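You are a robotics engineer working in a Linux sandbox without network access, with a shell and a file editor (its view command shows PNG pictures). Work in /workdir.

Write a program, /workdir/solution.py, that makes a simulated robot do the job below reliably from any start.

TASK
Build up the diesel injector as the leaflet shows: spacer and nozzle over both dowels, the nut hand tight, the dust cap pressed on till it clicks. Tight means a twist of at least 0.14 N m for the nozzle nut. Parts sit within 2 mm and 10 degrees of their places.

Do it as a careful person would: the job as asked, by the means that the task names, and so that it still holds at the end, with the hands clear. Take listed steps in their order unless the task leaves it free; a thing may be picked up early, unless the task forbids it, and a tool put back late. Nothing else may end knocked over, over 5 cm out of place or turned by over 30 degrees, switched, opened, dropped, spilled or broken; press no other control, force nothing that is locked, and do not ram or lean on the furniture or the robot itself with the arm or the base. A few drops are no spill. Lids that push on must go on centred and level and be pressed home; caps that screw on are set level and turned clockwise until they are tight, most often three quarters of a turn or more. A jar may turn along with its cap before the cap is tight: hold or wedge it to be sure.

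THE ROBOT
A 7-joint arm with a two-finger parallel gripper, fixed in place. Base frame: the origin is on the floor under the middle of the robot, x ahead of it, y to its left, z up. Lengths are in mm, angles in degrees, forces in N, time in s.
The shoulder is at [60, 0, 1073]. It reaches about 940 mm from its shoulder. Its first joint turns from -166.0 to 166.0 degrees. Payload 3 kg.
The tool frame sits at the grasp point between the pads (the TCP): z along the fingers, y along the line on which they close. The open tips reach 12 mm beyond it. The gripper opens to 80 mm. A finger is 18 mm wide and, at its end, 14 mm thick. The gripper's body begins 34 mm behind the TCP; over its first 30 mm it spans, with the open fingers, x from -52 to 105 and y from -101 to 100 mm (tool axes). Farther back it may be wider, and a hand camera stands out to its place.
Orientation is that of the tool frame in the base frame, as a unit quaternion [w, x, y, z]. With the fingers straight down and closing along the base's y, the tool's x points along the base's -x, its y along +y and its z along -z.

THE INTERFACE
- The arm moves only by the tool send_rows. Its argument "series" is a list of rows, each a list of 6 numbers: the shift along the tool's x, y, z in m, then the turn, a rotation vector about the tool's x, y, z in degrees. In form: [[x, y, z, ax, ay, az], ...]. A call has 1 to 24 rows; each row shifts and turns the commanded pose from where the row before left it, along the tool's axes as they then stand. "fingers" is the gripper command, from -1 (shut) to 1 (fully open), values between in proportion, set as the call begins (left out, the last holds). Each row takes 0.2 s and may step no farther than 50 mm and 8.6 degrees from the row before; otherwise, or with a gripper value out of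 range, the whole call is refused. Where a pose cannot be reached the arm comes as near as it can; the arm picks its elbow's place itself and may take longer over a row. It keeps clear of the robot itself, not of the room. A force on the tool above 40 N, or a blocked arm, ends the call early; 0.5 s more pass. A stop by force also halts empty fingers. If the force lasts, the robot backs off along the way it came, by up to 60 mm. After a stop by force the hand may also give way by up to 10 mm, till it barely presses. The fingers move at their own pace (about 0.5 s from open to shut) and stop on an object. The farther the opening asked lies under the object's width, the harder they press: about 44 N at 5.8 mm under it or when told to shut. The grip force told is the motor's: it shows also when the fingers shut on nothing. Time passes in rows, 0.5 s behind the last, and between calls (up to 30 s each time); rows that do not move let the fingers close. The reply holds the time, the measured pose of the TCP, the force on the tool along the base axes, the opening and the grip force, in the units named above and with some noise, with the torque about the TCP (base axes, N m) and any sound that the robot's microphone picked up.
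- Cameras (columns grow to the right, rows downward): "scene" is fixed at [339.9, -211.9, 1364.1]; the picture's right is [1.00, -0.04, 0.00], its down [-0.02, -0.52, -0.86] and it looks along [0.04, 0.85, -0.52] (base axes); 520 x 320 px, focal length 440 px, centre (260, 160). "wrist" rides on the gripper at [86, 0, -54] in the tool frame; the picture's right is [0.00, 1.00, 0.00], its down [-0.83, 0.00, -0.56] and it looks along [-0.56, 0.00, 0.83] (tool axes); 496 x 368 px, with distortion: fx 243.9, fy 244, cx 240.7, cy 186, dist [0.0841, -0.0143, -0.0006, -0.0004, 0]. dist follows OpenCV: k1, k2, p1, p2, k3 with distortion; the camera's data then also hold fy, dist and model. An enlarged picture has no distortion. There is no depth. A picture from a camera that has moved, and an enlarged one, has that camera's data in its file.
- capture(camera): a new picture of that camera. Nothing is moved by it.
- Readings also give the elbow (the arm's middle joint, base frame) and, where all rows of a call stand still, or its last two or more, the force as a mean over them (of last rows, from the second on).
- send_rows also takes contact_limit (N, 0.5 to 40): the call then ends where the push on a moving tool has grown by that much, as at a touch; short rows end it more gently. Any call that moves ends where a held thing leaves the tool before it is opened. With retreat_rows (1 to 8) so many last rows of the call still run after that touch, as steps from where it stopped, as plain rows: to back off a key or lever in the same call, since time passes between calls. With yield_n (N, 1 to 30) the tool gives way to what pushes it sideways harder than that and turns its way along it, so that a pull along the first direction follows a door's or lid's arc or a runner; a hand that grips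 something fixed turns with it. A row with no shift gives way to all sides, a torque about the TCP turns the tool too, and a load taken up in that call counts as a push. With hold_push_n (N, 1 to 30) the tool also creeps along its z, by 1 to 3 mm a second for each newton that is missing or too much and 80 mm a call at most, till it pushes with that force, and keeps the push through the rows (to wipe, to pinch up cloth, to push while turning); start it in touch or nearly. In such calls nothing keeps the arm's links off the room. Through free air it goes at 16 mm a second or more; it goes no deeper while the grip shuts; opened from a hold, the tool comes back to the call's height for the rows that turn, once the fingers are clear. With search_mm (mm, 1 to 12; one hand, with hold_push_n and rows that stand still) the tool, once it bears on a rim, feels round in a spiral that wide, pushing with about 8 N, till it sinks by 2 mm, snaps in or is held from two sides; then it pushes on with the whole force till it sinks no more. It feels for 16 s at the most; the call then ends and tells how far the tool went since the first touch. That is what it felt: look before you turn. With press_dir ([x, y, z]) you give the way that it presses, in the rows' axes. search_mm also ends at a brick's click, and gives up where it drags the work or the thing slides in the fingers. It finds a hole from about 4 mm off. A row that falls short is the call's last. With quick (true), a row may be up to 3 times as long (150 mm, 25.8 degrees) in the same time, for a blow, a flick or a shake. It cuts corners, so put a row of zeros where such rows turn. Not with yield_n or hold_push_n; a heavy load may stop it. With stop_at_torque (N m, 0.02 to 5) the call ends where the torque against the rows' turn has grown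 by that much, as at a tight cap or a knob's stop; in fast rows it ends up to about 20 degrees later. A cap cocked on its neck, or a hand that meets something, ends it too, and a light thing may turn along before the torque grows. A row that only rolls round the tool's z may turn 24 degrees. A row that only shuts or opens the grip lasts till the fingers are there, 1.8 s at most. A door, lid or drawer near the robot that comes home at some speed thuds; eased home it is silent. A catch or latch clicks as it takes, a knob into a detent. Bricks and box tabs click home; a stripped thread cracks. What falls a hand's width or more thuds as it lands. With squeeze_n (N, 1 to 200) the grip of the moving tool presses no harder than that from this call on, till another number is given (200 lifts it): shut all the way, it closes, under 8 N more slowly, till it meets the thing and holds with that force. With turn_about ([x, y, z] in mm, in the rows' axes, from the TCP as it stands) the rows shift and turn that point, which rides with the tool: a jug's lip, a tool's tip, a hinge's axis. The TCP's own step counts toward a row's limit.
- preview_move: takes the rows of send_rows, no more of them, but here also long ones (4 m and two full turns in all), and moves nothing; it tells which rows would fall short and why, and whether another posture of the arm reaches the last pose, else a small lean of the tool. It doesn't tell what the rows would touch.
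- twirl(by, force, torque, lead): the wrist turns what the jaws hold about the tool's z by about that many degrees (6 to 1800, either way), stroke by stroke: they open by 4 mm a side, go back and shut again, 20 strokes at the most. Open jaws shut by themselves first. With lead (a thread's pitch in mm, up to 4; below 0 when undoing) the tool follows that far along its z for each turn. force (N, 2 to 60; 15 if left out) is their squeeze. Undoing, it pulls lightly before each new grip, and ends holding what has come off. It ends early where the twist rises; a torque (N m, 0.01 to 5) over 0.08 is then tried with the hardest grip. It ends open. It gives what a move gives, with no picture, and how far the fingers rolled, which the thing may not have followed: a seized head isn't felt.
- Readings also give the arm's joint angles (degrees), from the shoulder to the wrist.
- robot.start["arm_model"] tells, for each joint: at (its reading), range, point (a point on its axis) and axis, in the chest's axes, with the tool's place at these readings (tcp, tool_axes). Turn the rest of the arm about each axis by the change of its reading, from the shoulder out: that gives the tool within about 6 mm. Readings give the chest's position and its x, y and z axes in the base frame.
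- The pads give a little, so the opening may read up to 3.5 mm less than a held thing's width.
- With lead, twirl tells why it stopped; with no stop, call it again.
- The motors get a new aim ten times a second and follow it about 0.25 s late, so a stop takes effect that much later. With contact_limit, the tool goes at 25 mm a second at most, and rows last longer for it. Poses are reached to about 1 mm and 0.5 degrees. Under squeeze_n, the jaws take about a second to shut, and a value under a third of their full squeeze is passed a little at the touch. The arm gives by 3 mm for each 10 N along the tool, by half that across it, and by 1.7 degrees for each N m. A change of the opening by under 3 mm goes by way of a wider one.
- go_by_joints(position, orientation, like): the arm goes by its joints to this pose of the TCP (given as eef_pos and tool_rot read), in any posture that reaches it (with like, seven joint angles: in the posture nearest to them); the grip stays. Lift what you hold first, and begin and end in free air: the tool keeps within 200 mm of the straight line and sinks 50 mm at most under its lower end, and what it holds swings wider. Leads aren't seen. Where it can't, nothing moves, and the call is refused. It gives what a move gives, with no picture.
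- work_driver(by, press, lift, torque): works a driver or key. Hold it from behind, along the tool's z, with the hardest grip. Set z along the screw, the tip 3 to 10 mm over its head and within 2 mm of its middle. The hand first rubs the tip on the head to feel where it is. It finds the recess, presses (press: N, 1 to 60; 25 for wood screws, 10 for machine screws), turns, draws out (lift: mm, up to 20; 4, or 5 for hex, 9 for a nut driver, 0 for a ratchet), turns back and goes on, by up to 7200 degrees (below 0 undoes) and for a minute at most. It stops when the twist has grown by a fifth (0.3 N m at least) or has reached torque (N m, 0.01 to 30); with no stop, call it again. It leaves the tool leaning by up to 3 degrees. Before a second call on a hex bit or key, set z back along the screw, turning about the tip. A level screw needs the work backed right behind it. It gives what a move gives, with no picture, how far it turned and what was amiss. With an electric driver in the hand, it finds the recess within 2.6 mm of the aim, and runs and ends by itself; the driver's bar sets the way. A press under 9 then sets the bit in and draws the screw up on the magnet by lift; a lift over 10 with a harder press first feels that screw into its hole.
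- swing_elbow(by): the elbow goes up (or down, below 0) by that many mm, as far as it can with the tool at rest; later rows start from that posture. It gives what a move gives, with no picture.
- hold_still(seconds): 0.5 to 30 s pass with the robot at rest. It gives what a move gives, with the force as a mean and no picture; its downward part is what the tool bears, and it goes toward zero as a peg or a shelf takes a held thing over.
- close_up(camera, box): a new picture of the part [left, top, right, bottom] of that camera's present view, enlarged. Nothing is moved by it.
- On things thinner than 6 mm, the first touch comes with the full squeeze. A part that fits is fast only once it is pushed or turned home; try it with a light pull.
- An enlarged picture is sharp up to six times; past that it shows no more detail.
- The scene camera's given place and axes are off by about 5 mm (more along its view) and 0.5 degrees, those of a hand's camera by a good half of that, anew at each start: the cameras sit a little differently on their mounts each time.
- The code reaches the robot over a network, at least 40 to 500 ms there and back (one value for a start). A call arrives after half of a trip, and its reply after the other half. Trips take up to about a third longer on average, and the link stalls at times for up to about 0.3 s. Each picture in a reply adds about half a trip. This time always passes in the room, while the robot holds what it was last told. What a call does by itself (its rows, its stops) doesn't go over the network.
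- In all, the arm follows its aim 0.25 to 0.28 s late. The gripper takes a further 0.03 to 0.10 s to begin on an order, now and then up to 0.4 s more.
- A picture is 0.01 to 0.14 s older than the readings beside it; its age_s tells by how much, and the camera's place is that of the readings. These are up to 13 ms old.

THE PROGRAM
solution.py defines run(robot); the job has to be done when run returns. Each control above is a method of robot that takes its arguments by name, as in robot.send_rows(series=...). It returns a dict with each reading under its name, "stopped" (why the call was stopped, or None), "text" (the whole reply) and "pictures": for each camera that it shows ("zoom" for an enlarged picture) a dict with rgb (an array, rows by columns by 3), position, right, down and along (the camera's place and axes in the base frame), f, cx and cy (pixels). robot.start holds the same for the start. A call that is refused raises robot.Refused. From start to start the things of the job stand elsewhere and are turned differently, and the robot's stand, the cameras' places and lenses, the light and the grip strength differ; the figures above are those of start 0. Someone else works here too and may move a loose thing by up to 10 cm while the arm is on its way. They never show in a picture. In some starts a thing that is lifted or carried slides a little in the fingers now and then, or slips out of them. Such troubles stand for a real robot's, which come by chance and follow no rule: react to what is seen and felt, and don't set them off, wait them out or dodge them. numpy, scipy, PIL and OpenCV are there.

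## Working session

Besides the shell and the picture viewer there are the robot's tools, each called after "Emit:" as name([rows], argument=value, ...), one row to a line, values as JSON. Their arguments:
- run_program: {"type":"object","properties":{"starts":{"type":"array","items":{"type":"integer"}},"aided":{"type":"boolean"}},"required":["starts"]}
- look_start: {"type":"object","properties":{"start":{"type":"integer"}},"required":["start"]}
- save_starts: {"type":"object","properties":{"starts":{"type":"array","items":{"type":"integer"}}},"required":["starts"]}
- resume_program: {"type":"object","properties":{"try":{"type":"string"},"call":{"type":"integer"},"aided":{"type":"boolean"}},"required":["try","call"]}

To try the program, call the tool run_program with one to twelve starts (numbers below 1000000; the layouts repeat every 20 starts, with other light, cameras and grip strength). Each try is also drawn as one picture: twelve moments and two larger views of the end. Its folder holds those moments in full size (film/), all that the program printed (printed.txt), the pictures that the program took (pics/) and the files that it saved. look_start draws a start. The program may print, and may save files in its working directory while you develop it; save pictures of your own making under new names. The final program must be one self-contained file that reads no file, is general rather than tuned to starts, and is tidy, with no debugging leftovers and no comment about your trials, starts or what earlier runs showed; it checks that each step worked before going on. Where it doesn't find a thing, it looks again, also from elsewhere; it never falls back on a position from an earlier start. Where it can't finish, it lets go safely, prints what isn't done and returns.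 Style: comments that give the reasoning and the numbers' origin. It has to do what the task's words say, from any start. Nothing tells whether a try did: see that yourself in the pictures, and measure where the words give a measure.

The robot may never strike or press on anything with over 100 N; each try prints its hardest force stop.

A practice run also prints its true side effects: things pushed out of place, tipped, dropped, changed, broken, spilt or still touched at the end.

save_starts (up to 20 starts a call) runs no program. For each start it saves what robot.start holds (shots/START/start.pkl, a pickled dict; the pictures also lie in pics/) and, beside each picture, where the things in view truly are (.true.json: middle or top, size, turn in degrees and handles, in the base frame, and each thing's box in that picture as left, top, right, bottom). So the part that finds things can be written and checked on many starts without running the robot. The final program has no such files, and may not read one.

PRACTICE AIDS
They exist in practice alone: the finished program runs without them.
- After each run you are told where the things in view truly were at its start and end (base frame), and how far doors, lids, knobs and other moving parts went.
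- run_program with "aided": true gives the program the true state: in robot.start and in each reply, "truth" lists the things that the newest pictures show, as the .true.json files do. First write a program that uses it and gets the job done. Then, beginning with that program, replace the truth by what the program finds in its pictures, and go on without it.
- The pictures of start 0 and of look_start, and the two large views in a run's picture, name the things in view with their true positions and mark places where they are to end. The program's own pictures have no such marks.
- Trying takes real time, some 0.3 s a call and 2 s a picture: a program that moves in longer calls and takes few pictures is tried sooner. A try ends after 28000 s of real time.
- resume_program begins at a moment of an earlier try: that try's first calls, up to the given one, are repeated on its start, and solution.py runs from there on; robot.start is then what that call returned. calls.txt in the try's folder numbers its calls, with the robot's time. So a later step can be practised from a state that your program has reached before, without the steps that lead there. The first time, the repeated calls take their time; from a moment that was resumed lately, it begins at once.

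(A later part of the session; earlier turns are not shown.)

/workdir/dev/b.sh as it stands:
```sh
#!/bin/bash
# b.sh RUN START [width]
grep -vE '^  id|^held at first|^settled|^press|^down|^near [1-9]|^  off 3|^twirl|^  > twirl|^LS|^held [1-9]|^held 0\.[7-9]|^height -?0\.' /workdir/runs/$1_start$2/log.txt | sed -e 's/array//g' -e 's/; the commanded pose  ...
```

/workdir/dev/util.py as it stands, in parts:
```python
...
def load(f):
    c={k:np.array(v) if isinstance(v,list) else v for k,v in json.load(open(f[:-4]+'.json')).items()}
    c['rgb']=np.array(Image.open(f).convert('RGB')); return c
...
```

```bash
cd /workdir; for s in 32 34 38; do echo == $s; dev/b.sh 025 $s 150 | grep -vE '^closer|open 80|^on injector.* (0\.[7-9]|1\.)|^above home'; done
```

```text
== 32
survey 46.0 0 [(spacer, [280, 705, 748], 0), (nozzle, [436, 577, 758], 0), (nut, [581, 457, 761], 0), (dust cap, [281, 389, 753], 0)]
choose 12.3 31.7 wrist 76 lean 0 open 30 pen 0.0 strain 0.3
above 1.31 1.31 spacer [2.04 1.5 0.03] 0
grip [ 72 -30 51 -58] 17.3 [-0.74 0.26 13.4 ] at [283.09 705.97 744.5 ] -105.7 0
 > send_rows 86.1 None thud [0, 0.4, -0.1] 50.0
DROPPED spacer [333.3 586.4 898.7] [ 45.25 108.56 158.89]
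survey 93.0 0 [(spacer, [334, 581, 745], 0), (nozzle, [436, 577, 758], 0), (nut, [581, 457, 761], 0), (dust cap, [281, 388, 753], 0)]
choose 14.9 31.6 wrist 85 lean 0 open 30 pen 0.0 strain 0.4
above 1.38 1.39 spacer [ 1.68 1.37 -0.23] 0
grip [102 -27 35 -63] 17.0 [-0.17 0.43 13.01] at [335.93 582.49 739.89] 74.7 0
 > send_rows 151.6 stopped in row 13: TOUCH None [0, -0.7, 0.1] 17.0
held 0.61 [-0.42 0.31 12.82] [ 0.15 -0.06 0.08]
DONE spacer 158.5
survey 165.2 0 [(nozzle, [436, 577, 758], 0), (nut, [581, 457, 761], 0), (dust cap, [281, 389, 753], 0)]
choose 8.5 27.9 wrist -13 lean 0 open 26 pen 0.0 strain 0.6
above 1.42 1.42 nozzle [ 1.59 0.48 -0.11] 0
grip [91 -7 40 22] 7.7 [ 0.62 -0.04 27.63] at [437.95 577.66 739.87] 28.9 0
DROPPED nozzle [438.6 578. 828.9] [113.66 28.08 89.09]
survey 203.0 0 [(nozzle, [390, 547, 753], 75), (nut, [581, 457, 761], 0), (dust cap, [281, 389, 753], 0)]
choose 4.0 -6.9 wrist -21 lean -1 open 24 pen 30.1 strain 0.7
above 1.23 1.23 nozzle [ 1.72 0.91 -0.12] 75
grip [101 -11 33 32] 16.4 [ 0.53 -0.65 10.99] at [407.2 557.21 748.8 ] -168.8 75
choose 10.8 16.0 wrist 104 lean 49 open 28 pen 14.2 strain 0.6
put down [119 -75 64 -29] [200.1 520.83 755.67] 24.412974332314747
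survey 267.7 0 [(nozzle, [201, 521, 758], 0), (nut, [581, 457, 761], 0), (dust cap, [281, 389, 753], 0)]
choose 26.4 31.5 wrist 96 lean 0 open 26 pen 0.0 strain 0.5
above 1.37 1.37 nozzle [1.13 1.11 0.43] 0
grip [126 -15 23 -80] 7.8 [-0.24 0.9 26.57] at [201.92 522.15 739.44] 5.2 0
 > send_rows 320.2 stopped in row 8: TOUCH None [-0.7, 0.3, 0.6] 7.8
DONE nozzle 327.5
survey 335.6 0 [(nut, [581, 457, 761], 0), (dust cap, [281, 389, 753], 0)]
choose 27.4 25.9 wrist 34 lean -12 open 39 pen 6.0 strain 0.1
above 1.19 1.19 nut [ 0.71 -0.47 1.08] 0
grip [ 99 9 24 -40] 23.4 [ 7.71 -0.02 32.47] at [581.48 456.61 740.03] 41.5 0
 > send_rows 364.4 None thud [0.4, 0.3, -0.7] 49.7
DROPPED nut [510.2 463.8 912.7] [ 83.37 -103.26 172.89]
survey 370.4 0 [(nut, [477, 409, 753], 93), (dust cap, [281, 389, 753], 0)]
choose 3.7 15.3 wrist 75 lean -33 open 33 pen 6.8 strain 0.3
above 1.37 1.37 nut [ 0.87 -0.26 0.62] 93
near 0.63 [-0.29 -0.01 -0.57]
grip [ 115 73 41 -135] 26.8 [-23.67 0.42 17.19] at [468.59 430.35 753.88] 176.8 93
choose 37.3 25.0 wrist -46 lean 52 open 39 pen 6.1 strain 0.9
put down [ 81 54 104 13] [589.9 211.36 770.8 ] 7.559646156364772
survey 431.3 0 [(nut, [591, 212, 762], 0), (dust cap, [281, 388, 753], 0)]
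choose 32.1 31.8 wrist 28 lean 0 open 39 pen 0.0 strain 0.2
above 1.24 1.24 nut [-0.8 -0.34 0.91] 0
grip [118 41 33 -52] 24.0 [ 0.16 0.03 32.51] at [590.43 211.76 740.29] 17.0 0
 > send_rows 473.3 stopped in row 12: TOUCH None [-0.2, -0.1, 1.1] 24.0
DONE nut 598.6
survey 605.8 0 [(dust cap, [281, 389, 753], 0)]
choose 22.3 31.9 wrist 36 lean 0 open 34 pen 0.0 strain 0.1
above 1.41 1.41 dust cap [0.9 0.59 0.09] 0
grip [144 -7 11 -24] 20.7 [ 0.58 0.32 16.46] at [281.75 389.1 740.44] 0.0 0
 > send_rows 633.2 None thud [0.5, 0.6, -1.2] 49.7
DROPPED dust cap [320.7 425.4 897.2] [-77.64 3.79 157.39]
 > send_rows 634.5 None thud [0.7, 0.4, -1.1] 49.7
survey 979.0 6 []
== 34
survey 37.5 0 [(spacer, [475, 284, 745], 0), (nozzle, [392, 619, 763], 0), (nut, [469, 566, 762], 0), (dust cap, [411, 309, 753], 0)]
choose 12.8 32.0 wrist 46 lean 0 open 30 pen 0.0 strain 0.0
above 1.36 1.36 spacer [-0.84 -0.08 0.16] 0
grip [133 -20 18 -28] 17.2 [ 0.17 0.7 14.5 ] at [474.46 284.22 739.5 ] 147.2 0
DROPPED spacer [473.3 283.9 821.5] [-119.94 -103.24 81.47]
survey 76.9 0 [(spacer, [481, 295, 748], 89), (nozzle, [392, 619, 763], 0), (nut, [469, 567, 762], 0), (dust cap, [411, 310, 753], 0)]
choose 14.0 23.9 wrist 26 lean -15 open 30 pen 7.9 strain 0.2
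above 1.32 1.33 spacer [-0.49 -0.66 0.46] 90
grip [140 10 -4 -36] 16.9 [2.76 0.15 6.31] at [478.01 290.61 748.69] 147.3 90
choose 11.6 18.3 wrist 65 lean 49 open 30 pen 13.1 strain 0.2
put down [110 -41 76 -20] [322.83 420.95 755.89] 153.78010659593707
survey 128.0 0 [(spacer, [326, 416, 745], 0), (nozzle, [393, 619, 763], 0), (nut, [469, 566, 762], 0), (dust cap, [411, 309, 753], 0)]
choose 21.6 32.0 wrist 44 lean 0 open 30 pen 0.0 strain 0.0
above 1.4 1.4 spacer [-0.5 0.04 0.1 ] 0
grip [136 -4 15 -35] 16.9 [-1.27 -0.49 12.51] at [325.22 415.95 739.89] 25.9 0
DONE spacer 171.7
survey 177.2 0 [(nozzle, [393, 619, 762], 0), (nut, [469, 566, 762], 0), (dust cap, [411, 310, 753], 0)]
choose 15.7 31.8 wrist 65 lean 0 open 26 pen 0.0 strain 0.2
above 1.14 1.14 nozzle [-0.51 -0.81 -0.31] 0
grip [ 88 -2 42 -58] 7.8 [-0.1 0.3 27.59] at [392.22 618.23 743.71] 101.3 0
 > send_rows 204.0 stopped in row 4: the held thing left the tool None [-0.4, 0.3, 0.4] 0.0
 > send_rows 204.8 stopped in row 1: the held thing left the tool None [2, -0.6, 1.4] 0.0
DROPPED nozzle [450. 501.9 912.9] [ 18.49 66.77 172.87]
survey 213.5 0 [(nozzle, [427, 638, 751], 101), (nut, [469, 567, 762], 0), (dust cap, [411, 310, 753], 0)]
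choose 0.8 -26.1 wrist -29 lean 1 open 24 pen 30.1 strain 0.7
above 1.18 1.18 nozzle [-0.21 -1.39 0.5 ] 102
grip [80 2 46 32] 16.9 [ 1.49 -0.57 10.67] at [410.87 628.41 755.36] 119.9 102
choose 14.8 -1.4 wrist 107 lean -11 open 29 pen 32.7 strain 0.6
put down [121 -20 32 -93] [290.73 512.48 759.7 ] 89.70191575785118
 > send_rows 255.6 stopped in row 5: TOUCH None [-0.6, -0.3, 0] 16.9
untwisted [ 41. -14. 5. 130. 2. 64. -0.]
survey 267.2 0 [(nozzle, [270, 519, 747], 102), (nut, [469, 567, 762], 0), (dust cap, [411, 310, 753], 0)]
choose 22.2 25.3 wrist -75 lean -33 open 30 pen 5.5 strain 1.2
above 1.08 1.08 nozzle [ 0.26 -0.33 -0.03] 102
grip [122 -12 24 109] 6.9 [-19.7 -1.29 18.09] at [288.57 514.84 751.09] -101.6 102
choose 12.6 24.0 wrist 64 lean 58 open 26 pen 7.8 strain 0.2
put down [ 86 -34 89 -30] [257.12 531.38 767.99] 10.743173632924169
 > send_rows 310.3 stopped in row 5: TOUCH None [0.3, -0.1, 0.8] 6.9
survey 318.8 0 [(nozzle, [260, 528, 758], 0), (nut, [469, 566, 762], 0), (dust cap, [411, 309, 753], 0)]
choose 46.4 31.4 wrist -19 lean 0 open 26 pen 0.0 strain 0.6
above 1.44 1.44 nozzle [ 0.13 -0.08 0.79] 0
grip [122 7 25 20] 7.9 [-0.99 0.33 26.72] at [260.56 528.11 739.07] 24.9 0
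 > send_rows 367.0 stopped in row 8: TOUCH None [0.1, -1, 0.4] 7.9
DONE nozzle 372.2
survey 379.9 0 [(nut, [469, 567, 762], 0), (dust cap, [411, 310, 753], 0)]
choose 15.7 31.6 wrist 9 lean 0 open 39 pen 0.0 strain 0.4
above 1.26 1.26 nut [ 0.04 -1.11 0. ] 0
grip [89 -3 42 -4] 24.4 [ 0.04 0.11 31.91] at [468.62 565.52 740.09] 30.0 0
 > send_rows 404.8 None thud [-1, 0.6, -0.6] 50.5
DROPPED nut [474.3 521.2 913.1] [ 49.31 63.09 173.07]
survey 409.7 0 [(nut, [518, 616, 755], 97), (dust cap, [411, 310, 753], 0)]
choose 3.4 -12.4 wrist -67 lean -25 open 51 pen 30.2 strain 2.6
above 1.11 1.11 nut [ 0.53 1.18 -1.68] 95
grip [ 69 -26 45 94] 44.8 [ -2.9 -22.17 3.65] at [512.3 595.36 754.98] -126.9 95
choose 24.0 0.7 wrist -32 lean 1 open 57 pen 30.5 strain 0.8
put down [128 -10 25 45] [321.32 465.46 758.18] 94.037286079098
 > send_rows 453.3 stopped in row 5: TOUCH None [0.6, -0.5, -0.3] 44.8
survey 461.0 0 [(nut, [317, 464, 756], 95), (dust cap, [411, 309, 753], 0)]
choose 15.9 28.0 wrist 55 lean 48 open 39 pen 3.9 strain 0.1
above 1.25 1.25 nut [-0.5 1.18 -2.33] 95
grip [ 95 -39 83 -17] 26.9 [19.43 -1.45 22.07] at [324.73 444.43 755.58] -87.7 95
choose 22.2 25.8 wrist -65 lean -41 open 39 pen 5.0 strain 1.1
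put down [131 -30 20 117] [312.84 476.58 770.69] 5.396435093240078
untwisted [ 41. -14. 5. 130. 2. 64. -0.]
survey 515.6 0 [(nut, [314, 477, 762], 0), (dust cap, [411, 309, 753], 0)]
choose 32.5 31.8 wrist 28 lean 0 open 39 pen 0.0 strain 0.2
above 1.16 1.16 nut [-0.32 0.07 0.11] 0
grip [127 -12 23 -14] 23.7 [-0.1 0.99 33.52] at [313.72 476.5 739.88] -5.9 0
 > send_rows 558.2 stopped in row 12: TOUCH None [-1.3, 0.3, -1] 23.7
height 4.02
 > send_rows 578.2 stopped in row 12: TOUCH None [0.6, 0.7, 0.2] 23.7
DONE nut 698.0
survey 704.8 0 [(dust cap, [411, 310, 753], 0)]
choose 38.8 32.0 wrist 43 lean 0 open 34 pen 0.0 strain 0.0
above 1.43 1.43 dust cap [-0.55 -0.46 0.24] 0
grip [141 -10 13 -31] 20.0 [ 0.51 -0.02 16.33] at [410.31 309.12 740.17] 0.0 0
 > send_rows 726.7 None thud [0.2, 0.2, 0.7] 49.9
DROPPED dust cap [412.2 313.8 896.9] [-141.71 -38.8 156.87]
 > send_rows 727.7 None thud, thud [0, 0.2, -0.4] 49.9
untwisted [ 70. 2. 9. 112. -0. 66. 34.]
untwisted [ 45. 0. -31. 114. -0. 66. -31.]
survey 996.5 6 []
== 38
survey 44.7 0 [(spacer, [475, 103, 745], 0), (nozzle, [448, -16, 758], 0), (nut, [398, 15, 763], 0), (dust cap, [395, -47, 753], 0)]
choose 12.4 31.5 wrist -7 lean 0 open 30 pen 0.0 strain 0.5
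above 1.37 1.37 spacer [-0.35 0.96 -0.17] 0
 > send_rows 75.5 stopped in row 7: the force on the tool passed its limit at 40 N (the readings are from after the stop) None [0.2, -0.3, 0.1] 30.4
grip [148 -8 8 16] 17.3 [ 0.41 -2.15 12.73] at [474.27 103.93 739.57] 54.7 0
 > send_rows 80.3 None thud [-0.3, 0, 0.3] 50.3
DROPPED spacer [474.7 107.4 856.9] [-79.88 87.38 117.04]
survey 85.3 0 [(spacer, [433, 92, 744], 0), (nozzle, [448, -16, 758], 0), (nut, [398, 15, 762], 0), (dust cap, [395, -47, 753], 0)]
choose 12.3 31.7 wrist 74 lean 0 open 30 pen 0.0 strain 0.3
above 1.4 1.4 spacer [-0.85 1.49 0.62] 0
grip [155 10 4 -80] 17.3 [ 0.03 0.76 13.92] at [431.64 93.22 739.58] 56.6 0
 > send_rows 117.3 None thud [0.3, -0.5, -0.3] 0.0
 > send_rows 118.3 stopped in row 1: the held thing left the tool None [1, 0.7, -0.1] 0.0
survey 124.5 0 [(spacer, [395, 108, 744], 0), (nozzle, [448, -16, 758], 0), (nut, [398, 15, 763], 0), (dust cap, [396, -47, 753], 0)]
choose 24.9 32.0 wrist 46 lean 0 open 30 pen 0.0 strain 0.0
above 1.41 1.41 spacer [-0.73 1.26 0.36] 0
grip [161 2 0 -45] 17.3 [ 0.7 1.47 14.88] at [394.35 109.37 739.72] 91.7 0
 > send_rows 160.9 stopped in row 10: the held thing left the tool thud [-0.7, -0.1, -1.1] 0.0
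on injector spacer 0.12 [-0.67 -1.82 2.12] 0.3 -34.0
on injector spacer 0.3 [-0.56 -1.18 0.57] 6.2 -41.8
on injector spacer 0.12 [-1.59 -0.31 2.11] 0.2 -80.2
survey 178.4 0 [(spacer, [475, 63, 745], 0), (nozzle, [448, -16, 758], 0), (nut, [398, 14, 763], 0), (dust cap, [395, -48, 753], 0)]
choose 7.0 26.3 wrist -19 lean 0 open 30 pen 0.0 strain 0.6
above 1.41 1.41 spacer [-1.08 0.94 0.23] 0
grip [149 2 8 19] 17.2 [ 0.53 1.38 12.73] at [473.48 64.67 739.98] 98.3 0
 > send_rows 220.2 stopped in row 12: TOUCH None [-3.8, 0.5, 1.1] 17.2
DONE spacer 226.9
survey 233.8 0 [(nozzle, [448, -16, 758], 0), (nut, [398, 15, 763], 0), (dust cap, [395, -47, 753], 0)]
choose 15.1 31.7 wrist 17 lean 0 open 26 pen 0.0 strain 0.3
above 1.45 1.45 nozzle [-0.53 1.35 -0.23] 0
grip [156 13 6 -27] 7.9 [-1.86 0.57 27.59] at [446.83 -14.94 739.5 ] 4.5 0
 > send_rows 263.7 None thud [1.1, 0.3, 0.6] 50.3
DROPPED nozzle [476.5 -4.7 906.3] [-78.37 -24.73 166.44]
survey 269.2 0 [(nozzle, [399, -12, 748], 100), (nut, [398, 14, 763], 0), (dust cap, [396, -48, 753], 0)]
choose 2.2 -7.5 wrist 96 lean 0 open 50 pen 20.0 strain 0.5
above 1.28 1.28 nozzle [-0.88 1.28 -0.11] 101
near 0.82 [-0.22 -0.22 -0.24]
grip [ 158 53 3 -136] 37.4 [ -0.45 -18.1 2.28] at [416.52 -9. 750.67] 124.1 103
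choose 16.5 -2.0 wrist 150 lean 1 open 49 pen 32.9 strain 1.0
put down [ 138 39 21 -182] [ 426.01 -304.3 753.81] 102.65905185400806
survey 348.0 0 [(nozzle, [428, -309, 748], 102), (nut, [398, 15, 763], 0), (dust cap, [396, -47, 753], 0)]
choose 34.3 26.3 wrist 59 lean -33 open 30 pen 5.6 strain 0.1
above 1.31 1.32 nozzle [-0.62 1.56 -0.84] 101
near 0.94 [-0.31 0.11 0.1 ]
grip [144 7 0 -94] 7.2 [-19.4 0.24 18.84] at [ 444.27 -300.52 751.02] -103.8 102
choose 12.5 27.1 wrist 38 lean 58 open 26 pen 4.8 strain 0.1
put down [ 96 -42 100 -7] [ 434.91 -316.05 767.95] 10.784094107503408
untwisted [ 3. -36. 0. 148. 0. 68. 3.]
survey 410.6 0 [(nozzle, [432, -319, 758], 0), (nut, [398, 15, 763], 0), (dust cap, [395, -47, 753], 0)]
choose 26.4 32.0 wrist 42 lean 0 open 26 pen 0.0 strain 0.0
above 1.47 1.47 nozzle [-0.88 2.84 -0.24] 0
grip [137 26 18 -66] 7.8 [ 0.24 0.16 26.2 ] at [ 430.35 -315.61 740.09] 166.8 0
 > send_rows 454.4 stopped in row 7: TOUCH None [-0.6, 0.1, -0.2] 7.9
DONE nozzle 460.3
survey 470.3 0 [(nut, [398, 14, 763], 0), (dust cap, [395, -48, 753], 0)]
choose 16.7 31.9 wrist 32 lean 0 open 39 pen 0.0 strain 0.1
above 1.18 1.18 nut [-0.33 1.27 -0.51] 0
grip [164 0 1 -28] 24.2 [ 0.51 -0.27 31.21] at [397.48 15.77 739.79] 1.5 0
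 > send_rows 498.2 None thud [0, -0.1, 0] 50.6
DROPPED nut [447.5 18.2 913.1] [-107.31 -1.75 173.24]
survey 503.9 0 [(nut, [382, -42, 752], 93), (dust cap, [356, -129, 753], 0)]
choose 33.7 13.8 wrist 57 lean -1 open 39 pen 18.1 strain 0.1
above 1.15 1.15 nut [-0.69 1.52 0.15] 95
grip [163 27 -2 -78] 26.0 [-1.15 -0.74 -1.35] at [394.87 -23.05 754.57] 65.4 95
choose 27.9 2.8 wrist 86 lean 4 open 39 pen 28.8 strain 0.4
 > send_rows 542.3 stopped in row 1: the held thing left the tool None [-1.4, -1.9, 3.3] 0.0
survey 549.0 0 [(nut, [389, -35, 752], 93), (dust cap, [356, -129, 753], 0)]
choose 30.6 13.9 wrist 53 lean -1 open 39 pen 18.1 strain 0.1
above 1.17 1.17 nut [-0.78 2.05 0.72] 95
grip [162 26 -2 -74] 25.8 [-1.63 -1.41 -1.06] at [402.71 -15.85 754.29] 65.8 95
choose 28.1 3.0 wrist 84 lean 4 open 39 pen 28.6 strain 0.4
put down [140 15 18 -96] [ 437.69 -287.07 753.65] 90.03782458437557
survey 604.6 0 [(nut, [423, -304, 753], 93), (dust cap, [356, -130, 753], 0)]
choose 45.7 29.0 wrist 92 lean -33 open 39 pen 2.5 strain 0.5
above 1.34 1.34 nut [-0.8 1.86 -0.22] 91
grip [ 135 -4 26 -112] 26.9 [-23.53 -0.08 20.2 ] at [ 434.7 -283.68 753.63] -28.3 91
choose 17.8 27.7 wrist 30 lean 52 open 39 pen 4.1 strain 0.2
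put down [100 -40 97 0] [ 429.48 -304.46 772.25] 6.161888083669317
untwisted [ 3. -36. 0. 148. 0. 68. 3.]
survey 668.0 0 [(nut, [430, -307, 763], 0), (dust cap, [356, -129, 753], 0)]
choose 40.7 31.7 wrist 70 lean 0 open 39 pen 0.0 strain 0.3
above 1.17 1.17 nut [-0.81 2.39 -0.68] 0
grip [138 30 19 -94] 24.0 [ 0.4 -1.43 34. ] at [ 428.61 -304.59 739.69] 3.4 0
 > send_rows 717.6 stopped in row 11: TOUCH None [0.1, 0.1, 0.5] 24.0
DONE nut 835.4
untwisted [ 3. -36. 0. 148. 0. 68. 3.]
survey 845.3 0 [(dust cap, [356, -129, 753], 0)]
choose 39.0 32.0 wrist 50 lean 0 open 34 pen 0.0 strain 0.0
above 1.39 1.39 dust cap [-0.59 1.51 0.3 ] 0
grip [164 36 -2 -80] 20.1 [ 0.41 0.6 16.41] at [ 355.22 -127.52 739.69] -0.0 0
 > send_rows 873.7 None thud [0.1, -0.1, -0.3] 50.4
DROPPED dust cap [428. -73.5 895.8] [-127.05 -93.4 155.94]
 > send_rows 874.9 None thud [-0.6, 0.3, 0.2] 50.4
untwisted [-34. -18. -4. 133. -1. 64. -37.]
untwisted [ 2. -9. 9. 124. 2. 65. 100.]
survey 1172.2 6 []
```

```bash
cd /workdir && for s in 33 41 39; do echo == $s; dev/b.sh 025 $s 150 | grep -vE '^closer|open 80|^on injector.* (0\.[7-9]|1\.)|^above home'; done
```

```text
== 33
survey 42.0 0 [(spacer, [784, 94, 744], 0), (nozzle, [774, 22, 758], 0), (nut, [529, 49, 762], 0), (dust cap, [599, -28, 753], 0)]
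choose 7.5 26.9 wrist -15 lean 0 open 30 pen 0.0 strain 0.6
above 1.37 1.37 spacer [ 0.81 -1.26 -0.16] 0
grip [77 -5 45 18] 17.0 [-0.29 0.63 13.84] at [784.8 91.98 739.76] 32.3 0
 > send_rows 79.8 None thud [0.2, -0.6, -0.4] 49.8
DROPPED spacer [774.1 89.2 892.8] [119.33 18.9 153.27]
survey 172.6 1 [(spacer, [726, 90, 744], 0), (nozzle, [775, 22, 758], 0), (nut, [529, 49, 763], 0), (dust cap, [599, -28, 753], 0)]
choose 6.9 19.7 wrist 167 lean -12 open 30 pen 6.0 strain 1.2
above 1.35 1.35 spacer [-0.14 -1.84 0.29] 0
grip [ 82 -20 58 -157] 16.5 [ 1.38 1.17 14.27] at [725.99 88.69 739.65] 84.4 0
 > send_rows 228.7 stopped in row 13: TOUCH None [-0.6, -0.4, 0.7] 16.0
DONE spacer 234.7
untwisted [ 8. -16. 1. 132. 0. 64. 9.]
survey 246.7 0 [(nozzle, [775, 22, 758], 0), (nut, [529, 49, 762], 0), (dust cap, [599, -28, 753], 0)]
choose 16.5 26.6 wrist 4 lean 0 open 26 pen 5.0 strain 0.4
above 1.51 1.51 nozzle [-0.26 -1.32 -0.07] 0
grip [83 1 44 -4] 7.5 [ 0.1 0.04 33.25] at [773.96 20.56 740.15] 135.6 0
 > send_rows 280.0 None thud, thud [0.3, -0.8, -0.3] 50.3
DROPPED nozzle [714.3 45.5 913.8] [ 59.56 -24.84 174.27]
survey 286.1 0 [(nozzle, [829, 5, 758], 0), (nut, [529, 49, 763], 0), (dust cap, [600, -28, 753], 0)]
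choose 15.6 20.6 wrist 5 lean -12 open 26 pen 11.0 strain 0.4
above 1.27 1.27 nozzle [-0.36 -1.63 -0.03] 0
grip [76 4 34 -8] 7.7 [ 8.61 1.75 31.87] at [828.05 3.28 739.36] 65.3 0
 > send_rows 338.9 stopped in row 8: TOUCH None [-0.9, 0.7, 0.6] 7.7
DONE nozzle 346.7
survey 352.8 0 [(nut, [529, 49, 763], 0), (dust cap, [599, -28, 753], 0)]
choose 36.2 31.6 wrist 8 lean 0 open 39 pen 0.0 strain 0.4
above 1.18 1.18 nut [ 0.36 -1.07 -0.48] 0
grip [141 -1 16 -6] 23.8 [-0.64 -0.49 32.37] at [529.43 48. 739.72] 42.6 0
 > send_rows 377.2 None thud [-1.2, -0.3, -0.1] 49.7
DROPPED nut [529.5 48.9 867.7] [-125.24 -21.55 128.17]
survey 382.8 0 [(nut, [493, 60, 752], 93), (dust cap, [599, -28, 753], 0)]
choose 40.6 13.3 wrist -23 lean -1 open 39 pen 18.1 strain 0.7
above 1.13 1.13 nut [ 0.16 -0.9 0.26] 93
grip [143 -8 11 29] 25.5 [ 0.62 0.29 -0.88] at [514.48 52.76 753.87] -104.6 93
choose 21.5 0.2 wrist -71 lean 1 open 39 pen 30.6 strain 1.2
put down [137 5 20 68] [537.18 134.95 752.89] 91.07352093125488
 > send_rows 434.9 stopped in row 5: TOUCH None [0, -0.2, -0.7] 25.5
survey 444.4 0 [(nut, [520, 154, 753], 93), (dust cap, [599, -28, 753], 0)]
choose 16.8 28.3 wrist -73 lean -33 open 39 pen 2.6 strain 1.2
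above 1.31 1.31 nut [ 0.49 -0.44 -0.63] 93
grip [138 20 12 83] 26.7 [-25.75 -1.06 18.16] at [533.16 134.83 753.78] 6.8 93
choose 19.0 25.0 wrist 88 lean 52 open 39 pen 6.6 strain 0.4
 > send_rows 486.1 stopped in row 7: the held thing left the tool thud [1.6, -2.6, -0.2] 0.3
untwisted [ 8. -16. 0. 132. 0. 64. 9.]
survey 494.6 0 [(nut, [839, 65, 753], 93), (dust cap, [600, -28, 753], 0)]
choose -3.1 -52.9 wrist 176 lean 20 open 51 pen 33.0 strain 1.3
above 0.98 0.98 nut [-0.05 -1.76 -0.04] 95
near 0.94 [0.01 0.1 0.16]
 off 5 [2.81 1.57 5.76] 
 > send_rows 547.4 stopped in row 2: the arm was blocked (forearm on something outside) None [0.7, -0.2, 0.3] 51.1
survey 557.4 0 [(nut, [838, 64, 753], 94), (dust cap, [599, -28, 753], 0)]
choose -2.5 -59.1 wrist 176 lean 20 open 51 pen 33.0 strain 1.3
above 1.01 1.01 nut [ 0.99 -1.57 -0.27] 95
near 0.91 [-0.04 -0.09 -0.36]
 off 5 [ 3.36 -0.49 5.73] 
 > send_rows 590.6 stopped in row 3: the arm was blocked (forearm on something outside) None [0.3, 0, 0] 51.0
untwisted [-15. -8. -11. 123. -2. 65. -26.]
survey 613.5 1 [(nut, [839, 65, 752], 94), (dust cap, [598, -28, 753], 0)]
choose -3.7 -76.4 wrist 175 lean 20 open 51 pen 33.0 strain 1.3
above 1.09 1.09 nut [-0.26 -1.85 0.97] 95
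near 0.88 [-0.45 0.1 -0.26]
 > send_rows 640.6 stopped in row 5: the arm was blocked (forearm on something outside) None [-0.4, -0.1, 0.3] 51.1
untwisted [-16. -8. -11. 123. -2. 65. -26.]
survey 663.5 1 [(nut, [839, 65, 752], 94), (dust cap, [599, -28, 753], 0)]
choose -3.5 -85.6 wrist 175 lean 20 open 51 pen 33.0 strain 1.3
above 1.03 1.03 nut [-0.41 -1.99 1.27] 95
near 0.93 [0.22 0.14 0.01]
 > send_rows 690.0 stopped in row 6: the arm was blocked (forearm on something outside) None [-0.4, -0.1, -0.1] 50.7
survey 701.8 0 [(nut, [838, 65, 753], 95), (dust cap, [599, -28, 753], 0)]
choose -2.6 -90.2 wrist 175 lean 20 open 51 pen 33.0 strain 1.3
above 1.02 1.02 nut [ 0.87 -2.16 -0.46] 95
near 0.91 [0.07 0.1 0.1 ]
 > send_rows 733.6 stopped in row 4: the arm was blocked (forearm on something outside) None [-0.3, 0.3, -0.3] 51.1
survey 743.4 0 [(nut, [838, 65, 752], 95), (dust cap, [598, -28, 753], 0)]
choose -2.6 -100.0 wrist 175 lean 20 open 51 pen 33.0 strain 1.3
above 1.03 1.03 nut [ 1.12 -2.17 -0.08] 95
near 0.94 [-0.22 0.28 0.17]
 > send_rows 773.1 stopped in row 4: the arm was blocked (forearm on something outside) None [-0.9, 0.3, 0.2] 50.9
survey 786.9 0 [(nut, [840, 64, 753], 95), (dust cap, [600, -28, 753], 0)]
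choose -3.4 -114.4 wrist 176 lean 20 open 51 pen 33.0 strain 1.3
above 1.09 1.09 nut [-0.74 -1. 0.05] 95
near 0.91 [-0.01 0.14 -0.11]
 > send_rows 815.1 stopped in row 5: the arm was blocked (forearm on something outside) None [-0.6, -0.4, -0.3] 51.2
survey 826.9 0 [(nut, [839, 64, 753], 95), (dust cap, [600, -29, 753], 0)]
choose -3.2 -123.4 wrist 176 lean 20 open 51 pen 33.0 strain 1.3
above 1.07 1.07 nut [-0.13 -0.92 -0.04] 95
near 0.94 [-0.23 0.3 0.01]
 > send_rows 856.3 stopped in row 4: the arm was blocked (forearm on something outside) None [1.4, 0, 0.5] 50.8
survey 863.0 0 [(nut, [838, 63, 754], 95), (dust cap, [599, -29, 752], 0)]
choose -1.3 -122.3 wrist 176 lean 20 open 51 pen 33.0 strain 1.3
above 1.12 1.12 nut [ 1.58 -0.29 -1.8 ] 95
near 0.93 [-0.14 0.14 0.29]
 > send_rows 887.1 stopped in row 4: the arm was blocked (forearm on something outside) None [0.3, 0, 0.2] 51.0
survey 894.8 0 [(nut, [837, 63, 754], 95), (dust cap, [599, -29, 752], 0)]
choose -1.1 -130.7 wrist 176 lean 20 open 51 pen 33.0 strain 1.3
above 1.05 1.05 nut [ 1.7 0.02 -2.01] 95
near 0.88 [0.1 0.33 0.14]
 > send_rows 919.1 stopped in row 5: the arm was blocked (forearm on something outside) None [0.2, -0.4, -0.5] 51.0
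survey 929.8 0 [(nut, [840, 64, 752], 94), (dust cap, [600, -28, 753], 0)]
choose: none 310 0
== 41
survey 41.8 0 [(spacer, [578, 399, 745], 0), (nozzle, [769, 165, 759], 0), (nut, [739, 49, 761], 0), (dust cap, [514, -6, 754], 0)]
choose 23.2 32.0 wrist 45 lean 0 open 30 pen 0.0 strain 0.0
above -0.3 -0.0 dust cap [-6.79 -6.17 8.22] 0
survey 254.3 1 [(spacer, [554, 478, 745], 0), (nozzle, [769, 165, 759], 0), (nut, [739, 49, 761], 0), (dust cap, [514, -6, 754], 0)]
choose 53.0 32.0 wrist 45 lean 0 open 30 pen 0.0 strain 0.0
above 1.38 1.38 spacer [ 0.27 -0.45 -0.11] 0
 > send_rows 282.9 stopped in row 7: TOUCH None [-0.8, 0.1, 0.7] 29.7
grip [ 90 -30 42 -26] 16.9 [-0.4 1.07 12.45] at [553.82 477.04 739.94] 7.8 0
 > send_rows 292.3 None thud [0.1, -0.8, -0.5] 49.9
DROPPED spacer [634.9 148.5 892.6] [-20.22 78.95 152.36]
survey 298.5 0 [(spacer, [629, 164, 745], 0), (nozzle, [768, 165, 759], 0), (nut, [739, 49, 761], 0), (dust cap, [514, -7, 754], 0)]
choose 5.6 24.3 wrist -86 lean 0 open 30 pen 0.0 strain 1.3
above 1.35 1.35 spacer [-0.15 -0.83 0.1 ] 0
grip [115 -20 28 102] 17.0 [ 0.22 -1.01 12.61] at [628.29 163.52 740.39] 98.6 0
 > send_rows 354.2 stopped in row 13: TOUCH None [-0.7, 1.2, 0.9] 17.0
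DONE spacer 360.6
untwisted [ 8. -16. 0. 132. 0. 64. 9.]
survey 371.0 0 [(nozzle, [768, 165, 759], 0), (nut, [739, 49, 762], 0), (dust cap, [514, -7, 754], 0)]
choose 6.8 26.3 wrist -2 lean 0 open 26 pen 0.0 strain 0.5
above 1.46 1.46 nozzle [-0.05 -0.99 -0.36] 0
grip [78 -2 46 6] 7.9 [-0.56 0.05 26.52] at [768.29 164.26 739.78] -162.1 0
 > send_rows 409.4 None thud [0.3, 0.7, -0.6] 49.5
DROPPED nozzle [768.3 164.5 865.3] [113.14 95.32 125.06]
survey 578.5 0 [(nozzle, [734, 171, 759], 0), (nut, [738, 48, 763], 0), (dust cap, [514, -6, 754], 0)]
choose 15.6 31.5 wrist 0 lean 0 open 26 pen 0.0 strain 0.5
above 1.45 1.45 nozzle [ 0.26 -1.04 -0.15] 0
grip [89 15 42 -7] 7.5 [-0.9 0.38 25.96] at [734.29 170.36 739.64] 2.7 0
 > send_rows 616.2 stopped in row 8: TOUCH None [-1.2, -0.4, 1] 7.5
DONE nozzle 622.0
survey 780.2 0 [(nut, [737, 48, 763], 0), (dust cap, [514, -6, 754], 0)]
choose 4.5 14.5 wrist 145 lean 0 open 33 pen 9.0 strain 1.0
above 1.22 1.22 nut [0.18 0.34 0.05] 0
grip [ 94 3 39 -147] 23.7 [-3.79 -1.88 33.16] at [737.38 48.29 739.85] -1.0 0
DROPPED nut [741.9 45.4 865.2] [ 87.06 -23.85 124.96]
survey 811.7 0 [(nut, [798, 81, 754], 93), (dust cap, [514, -6, 754], 0)]
choose: none 310 0
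== 39
untwisted [ 55. -4. 2. 118. 0. 65. 12.]
survey 45.8 0 [(spacer, [341, 458, 746], 0), (nozzle, [409, 664, 759], 0), (nut, [439, 428, 763], 0), (dust cap, [600, 304, 758], 0)]
choose 13.7 31.9 wrist 50 lean 0 open 30 pen 0.0 strain 0.1
above 1.42 1.42 spacer [-0.38 0.59 -0. ] 0
grip [127 -3 20 -42] 16.8 [ 0.47 -1.03 13.23] at [341.03 458.67 740.78] 113.8 0
 > send_rows 80.3 None thud [0.2, -0.6, -0.3] 50.0
DROPPED spacer [364.9 478.8 893. ] [-108.84 11.15 152.35]
survey 85.8 0 [(spacer, [355, 500, 745], 0), (nozzle, [409, 664, 759], 0), (nut, [439, 428, 763], 0), (dust cap, [600, 304, 758], 0)]
choose 13.0 31.3 wrist 111 lean 0 open 30 pen 0.0 strain 0.7
above 1.37 1.37 spacer [-0.26 0.3 0.08] 0
grip [ 118 -2 25 -104] 17.1 [-0.03 0.39 12.74] at [354.99 500.38 740.77] -164.5 0
 > send_rows 132.9 stopped in row 13: TOUCH None [-0.2, -0.5, -0.4] 17.2
DONE spacer 138.9
survey 145.4 0 [(nozzle, [409, 664, 759], 0), (nut, [439, 428, 763], 0), (dust cap, [600, 304, 758], 0)]
choose 9.4 26.6 wrist -9 lean 0 open 26 pen 0.0 strain 2.7
above 1.41 1.42 nozzle [ 1.19 -0.28 0.05] 0
grip [70 9 50 9] 7.8 [ 0.19 0.51 26.25] at [409.74 663.38 740.35] 28.5 0
 > send_rows 175.0 None thud [1.1, 0.3, -1.3] 50.1
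DROPPED nozzle [409.4 662.9 886.2] [ 53.34 108.98 145.55]
 off 5 [-5.14 -5.38 -1.25] 
 off 5 [-5.04 -5.58 -1.65] 
untwisted [ 51. -3. 6. 118. 0. 65. 11.]
survey 184.4 0 [(nozzle, [360, 629, 751], 112), (nut, [439, 428, 763], 0), (dust cap, [600, 304, 758], 0)]
choose 6.7 5.5 wrist 59 lean 20 open 50 pen 21.0 strain 0.1
above 0.67 1.4 nozzle [-0.18 1.55 -3.13] 101
grip [ 73 -27 62 -41] 36.7 [ -1.18 -17.33 4.93] at [375.45 641.14 750.97] 6.9 101
choose 16.9 -0.9 wrist 45 lean -2 open 49 pen 32.9 strain 0.0
put down [123 -12 24 -32] [299.99 512.67 756.1 ] 99.88871001143404
 > send_rows 228.8 stopped in row 5: TOUCH None [0.1, 0.9, 1.8] 36.7
survey 237.1 0 [(nozzle, [298, 519, 746], 98), (nut, [438, 428, 763], 0), (dust cap, [600, 304, 758], 0)]
choose 18.4 25.8 wrist -46 lean -33 open 30 pen 4.5 strain 1.7
above 0.92 0.92 nozzle [ 0.79 -0.36 1.32] 102
grip [126 -44 3 111] 6.9 [-18.51 -1.23 18.09] at [315.95 522.97 751.56] -133.8 102
choose 13.3 24.6 wrist 73 lean 58 open 26 pen 7.1 strain 0.3
put down [ 93 -39 81 -33] [291.16 520.57 767.55] 10.385611686969137
survey 288.1 0 [(nozzle, [295, 518, 759], 0), (nut, [439, 428, 763], 0), (dust cap, [600, 304, 758], 0)]
choose 20.1 32.0 wrist 44 lean 0 open 26 pen 0.0 strain 0.0
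above 1.45 1.45 nozzle [-0.09 0.64 0.01] 0
grip [121 10 25 -46] 7.7 [ 0.21 0.31 27.82] at [295.18 518.56 740.28] 124.2 0
DONE nozzle 332.1
survey 339.2 0 [(nut, [439, 428, 763], 0), (dust cap, [600, 304, 758], 0)]
choose 12.4 31.8 wrist 69 lean 0 open 39 pen 0.0 strain 0.2
above 0.99 1.0 nut [-0.61 -0.15 -0.05] 0
grip [121 16 26 -77] 23.6 [-0.24 -0.17 32.95] at [437.81 428.39 740.35] 24.1 0
 > send_rows 364.4 None thud [0, 0.3, 0.4] 49.9
DROPPED nut [438.8 441.9 913.6] [-83.1 -67.34 172.95]
survey 370.0 0 [(nut, [422, 293, 754], 96), (dust cap, [600, 304, 758], 0)]
choose 13.3 13.9 wrist 45 lean 1 open 39 pen 18.1 strain 0.0
above 1.24 1.24 nut [-1.31 -0.52 -0.07] 91
near 0.94 [ 0.04 -0.09 -0.58]
grip [142 33 14 -66] 25.5 [ 0. 0.32 -1. ] at [417.19 270.77 753.8 ] 172.0 90
choose 13.7 -0.1 wrist 120 lean 1 open 39 pen 31.3 strain 0.8
put down [ 128 8 23 -121] [455.97 372.49 754.01] 90.54911426455509
survey 420.4 0 [(nut, [437, 381, 753], 91), (dust cap, [600, 304, 758], 0)]
choose 15.5 29.0 wrist -61 lean -33 open 39 pen 1.9 strain 1.1
above 1.24 1.24 nut [-1.91 -0.32 0.8 ] 90
grip [132 -26 9 109] 26.4 [-23.89 -0.16 18.37] at [456.18 373.19 753.9 ] -109.5 90
choose 15.8 28.1 wrist -42 lean 49 open 39 pen 3.0 strain 0.9
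put down [95 37 87 17] [427.56 388.57 772.61] 8.110034953409064
survey 471.4 0 [(nut, [430, 390, 763], 0), (dust cap, [600, 305, 758], 0)]
choose 33.1 31.8 wrist 61 lean 0 open 39 pen 0.0 strain 0.2
above 1.0 1.0 nut [-1. -0.53 -0.03] 0
grip [128 14 22 -68] 23.6 [-0.06 0.08 32.77] at [429.42 389.29 740.93] 13.8 0
DONE nut 640.0
survey 646.7 0 [(dust cap, [600, 304, 758], 0)]
choose 4.2 23.6 wrist 103 lean 0 open 34 pen 0.0 strain 0.6
above 1.42 1.42 dust cap [-1.94 -0.55 -0.64] 0
grip [110 -13 30 -92] 20.3 [ 0.25 0.16 16.92] at [598.09 303.65 744.28] 0.0 0
 > send_rows 673.1 None thud [-0.6, 0, 0.6] 50.2
DROPPED dust cap [543. 394.4 900.7] [ -43.6 -174.83 160.05]
survey 679.2 0 [(dust cap, [372, 490, 753], 90)]
choose 14.3 13.2 wrist 120 lean -1 open 35 pen 18.1 strain 0.7
above 1.2 1.2 dust cap [ 0.47 0.83 -2.81] 91
grip [ 118 -16 26 -104] 20.4 [0.11 0.67 1.61] at [359.21 492.22 750.89] -164.8 90
choose 17.8 -0.7 wrist 53 lean 1 open 34 pen 32.6 strain 0.1
put down [120 -5 28 -43] [293.44 527.45 754.01] 88.76518125266739
survey 725.0 0 [(dust cap, [300, 516, 752], 90)]
choose 16.0 29.7 wrist 57 lean -33 open 35 pen 1.8 strain 0.5
above 1.36 1.37 dust cap [-0.25 0.6 -1.41] 91
grip [ 121 84 23 -133] 20.3 [-12.85 0.3 13.82] at [293.86 528.2 751.07] 92.7 90
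choose 15.8 28.6 wrist 76 lean 52 open 34 pen 3.1 strain 0.3
put down [100 -22 66 -44] [295.34 518.14 760.4 ] 5.592488810571774
 > send_rows 759.9 stopped in row 5: TOUCH None [1.1, 0.7, 0.5] 20.3
untwisted [ 56. -3. 1. 118. 0. 65. 12.]
survey 771.6 0 [(dust cap, [299, 516, 754], 0)]
choose 15.9 32.0 wrist 40 lean 0 open 34 pen 0.0 strain 0.0
above 1.4 1.4 dust cap [-0.02 0.39 -0.23] 0
grip [121 -8 24 -30] 20.2 [ 0.1 0.92 16.74] at [299.04 516.07 740.96] 0.0 0
 > send_rows 812.5 stopped in row 7: TOUCH None [0.2, -0.8, 1.3] 20.2
 > send_rows 817.4 None snap [-3.7, -4.3, 10.6] 20.2
DONE dust cap 822.3
```

```bash
cd /workdir && ls runs/025_start33/film runs/025_start41/film; python3 - <<'E'
from PIL import Image
import glob
a=Image.open('runs/025_start41/film.png'); b=Image.open('runs/025_start33/film.png')
M=Image.new('RGB',(1280,400+1000)); M.paste(a.crop((0,600,1280,1000)),(0,0)); M.paste(b,(0,400)); M.save('dev/m.png')
E
python3 - <<'E'
import pickle,numpy as np
np.set_printoptions(suppress=True,precision=2)
s=pickle.load(open('/workdir/shots/0/start.pkl','rb'))
for k,v in s['arm_model'].items(): print(k,np.array(v))
E
```

```text
runs/025_start33/film:
00_0s.png
01_35s.png
02_68s.png
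03_104s.png
04_150s.png
05_213s.png
06_298s.png
07_418s.png
08_583s.png
09_684s.png
10_801s.png
11_936s.png

runs/025_start41/film:
00_0s.png
01_25s.png
02_66s.png
03_92s.png
04_123s.png
05_195s.png
06_248s.png
07_354s.png
08_447s.png
09_563s.png
10_779s.png
11_853s.png
at [ 77.48 -23.69   0.8  134.55   0.34  69.15  78.08]
range [[-164.  164.]
 [ -99.   99.]
 [-164.  164.]
 [   6.  174.]
 [-164.  164.]
 [ -33.  179.]
 [-209.  119.]]
point [[  60.     0.     0. ]
 [  60.     0.     0. ]
 [  32.5 -123.9  289.4]
 [  47.7  -49.9  322.5]
 [ 127.3  330.   262.9]
 [ 127.3  330.   262.9]
 [ 145.5  416.1  155.8]]
axis [[ 0.    0.    1.  ]
 [-0.98  0.22  0.  ]
 [-0.09 -0.39  0.92]
 [-0.98  0.2  -0.01]
 [ 0.19  0.91 -0.36]
 [-0.98  0.21  0.  ]
 [ 0.   -0.   -1.  ]]
slides [False False False False False False False]
tcp [145.5 416.1  55.8]
tool_axes [[-1. -0.  0.]
 [-0.  1. -0.]
 [ 0. -0. -1.]]
```

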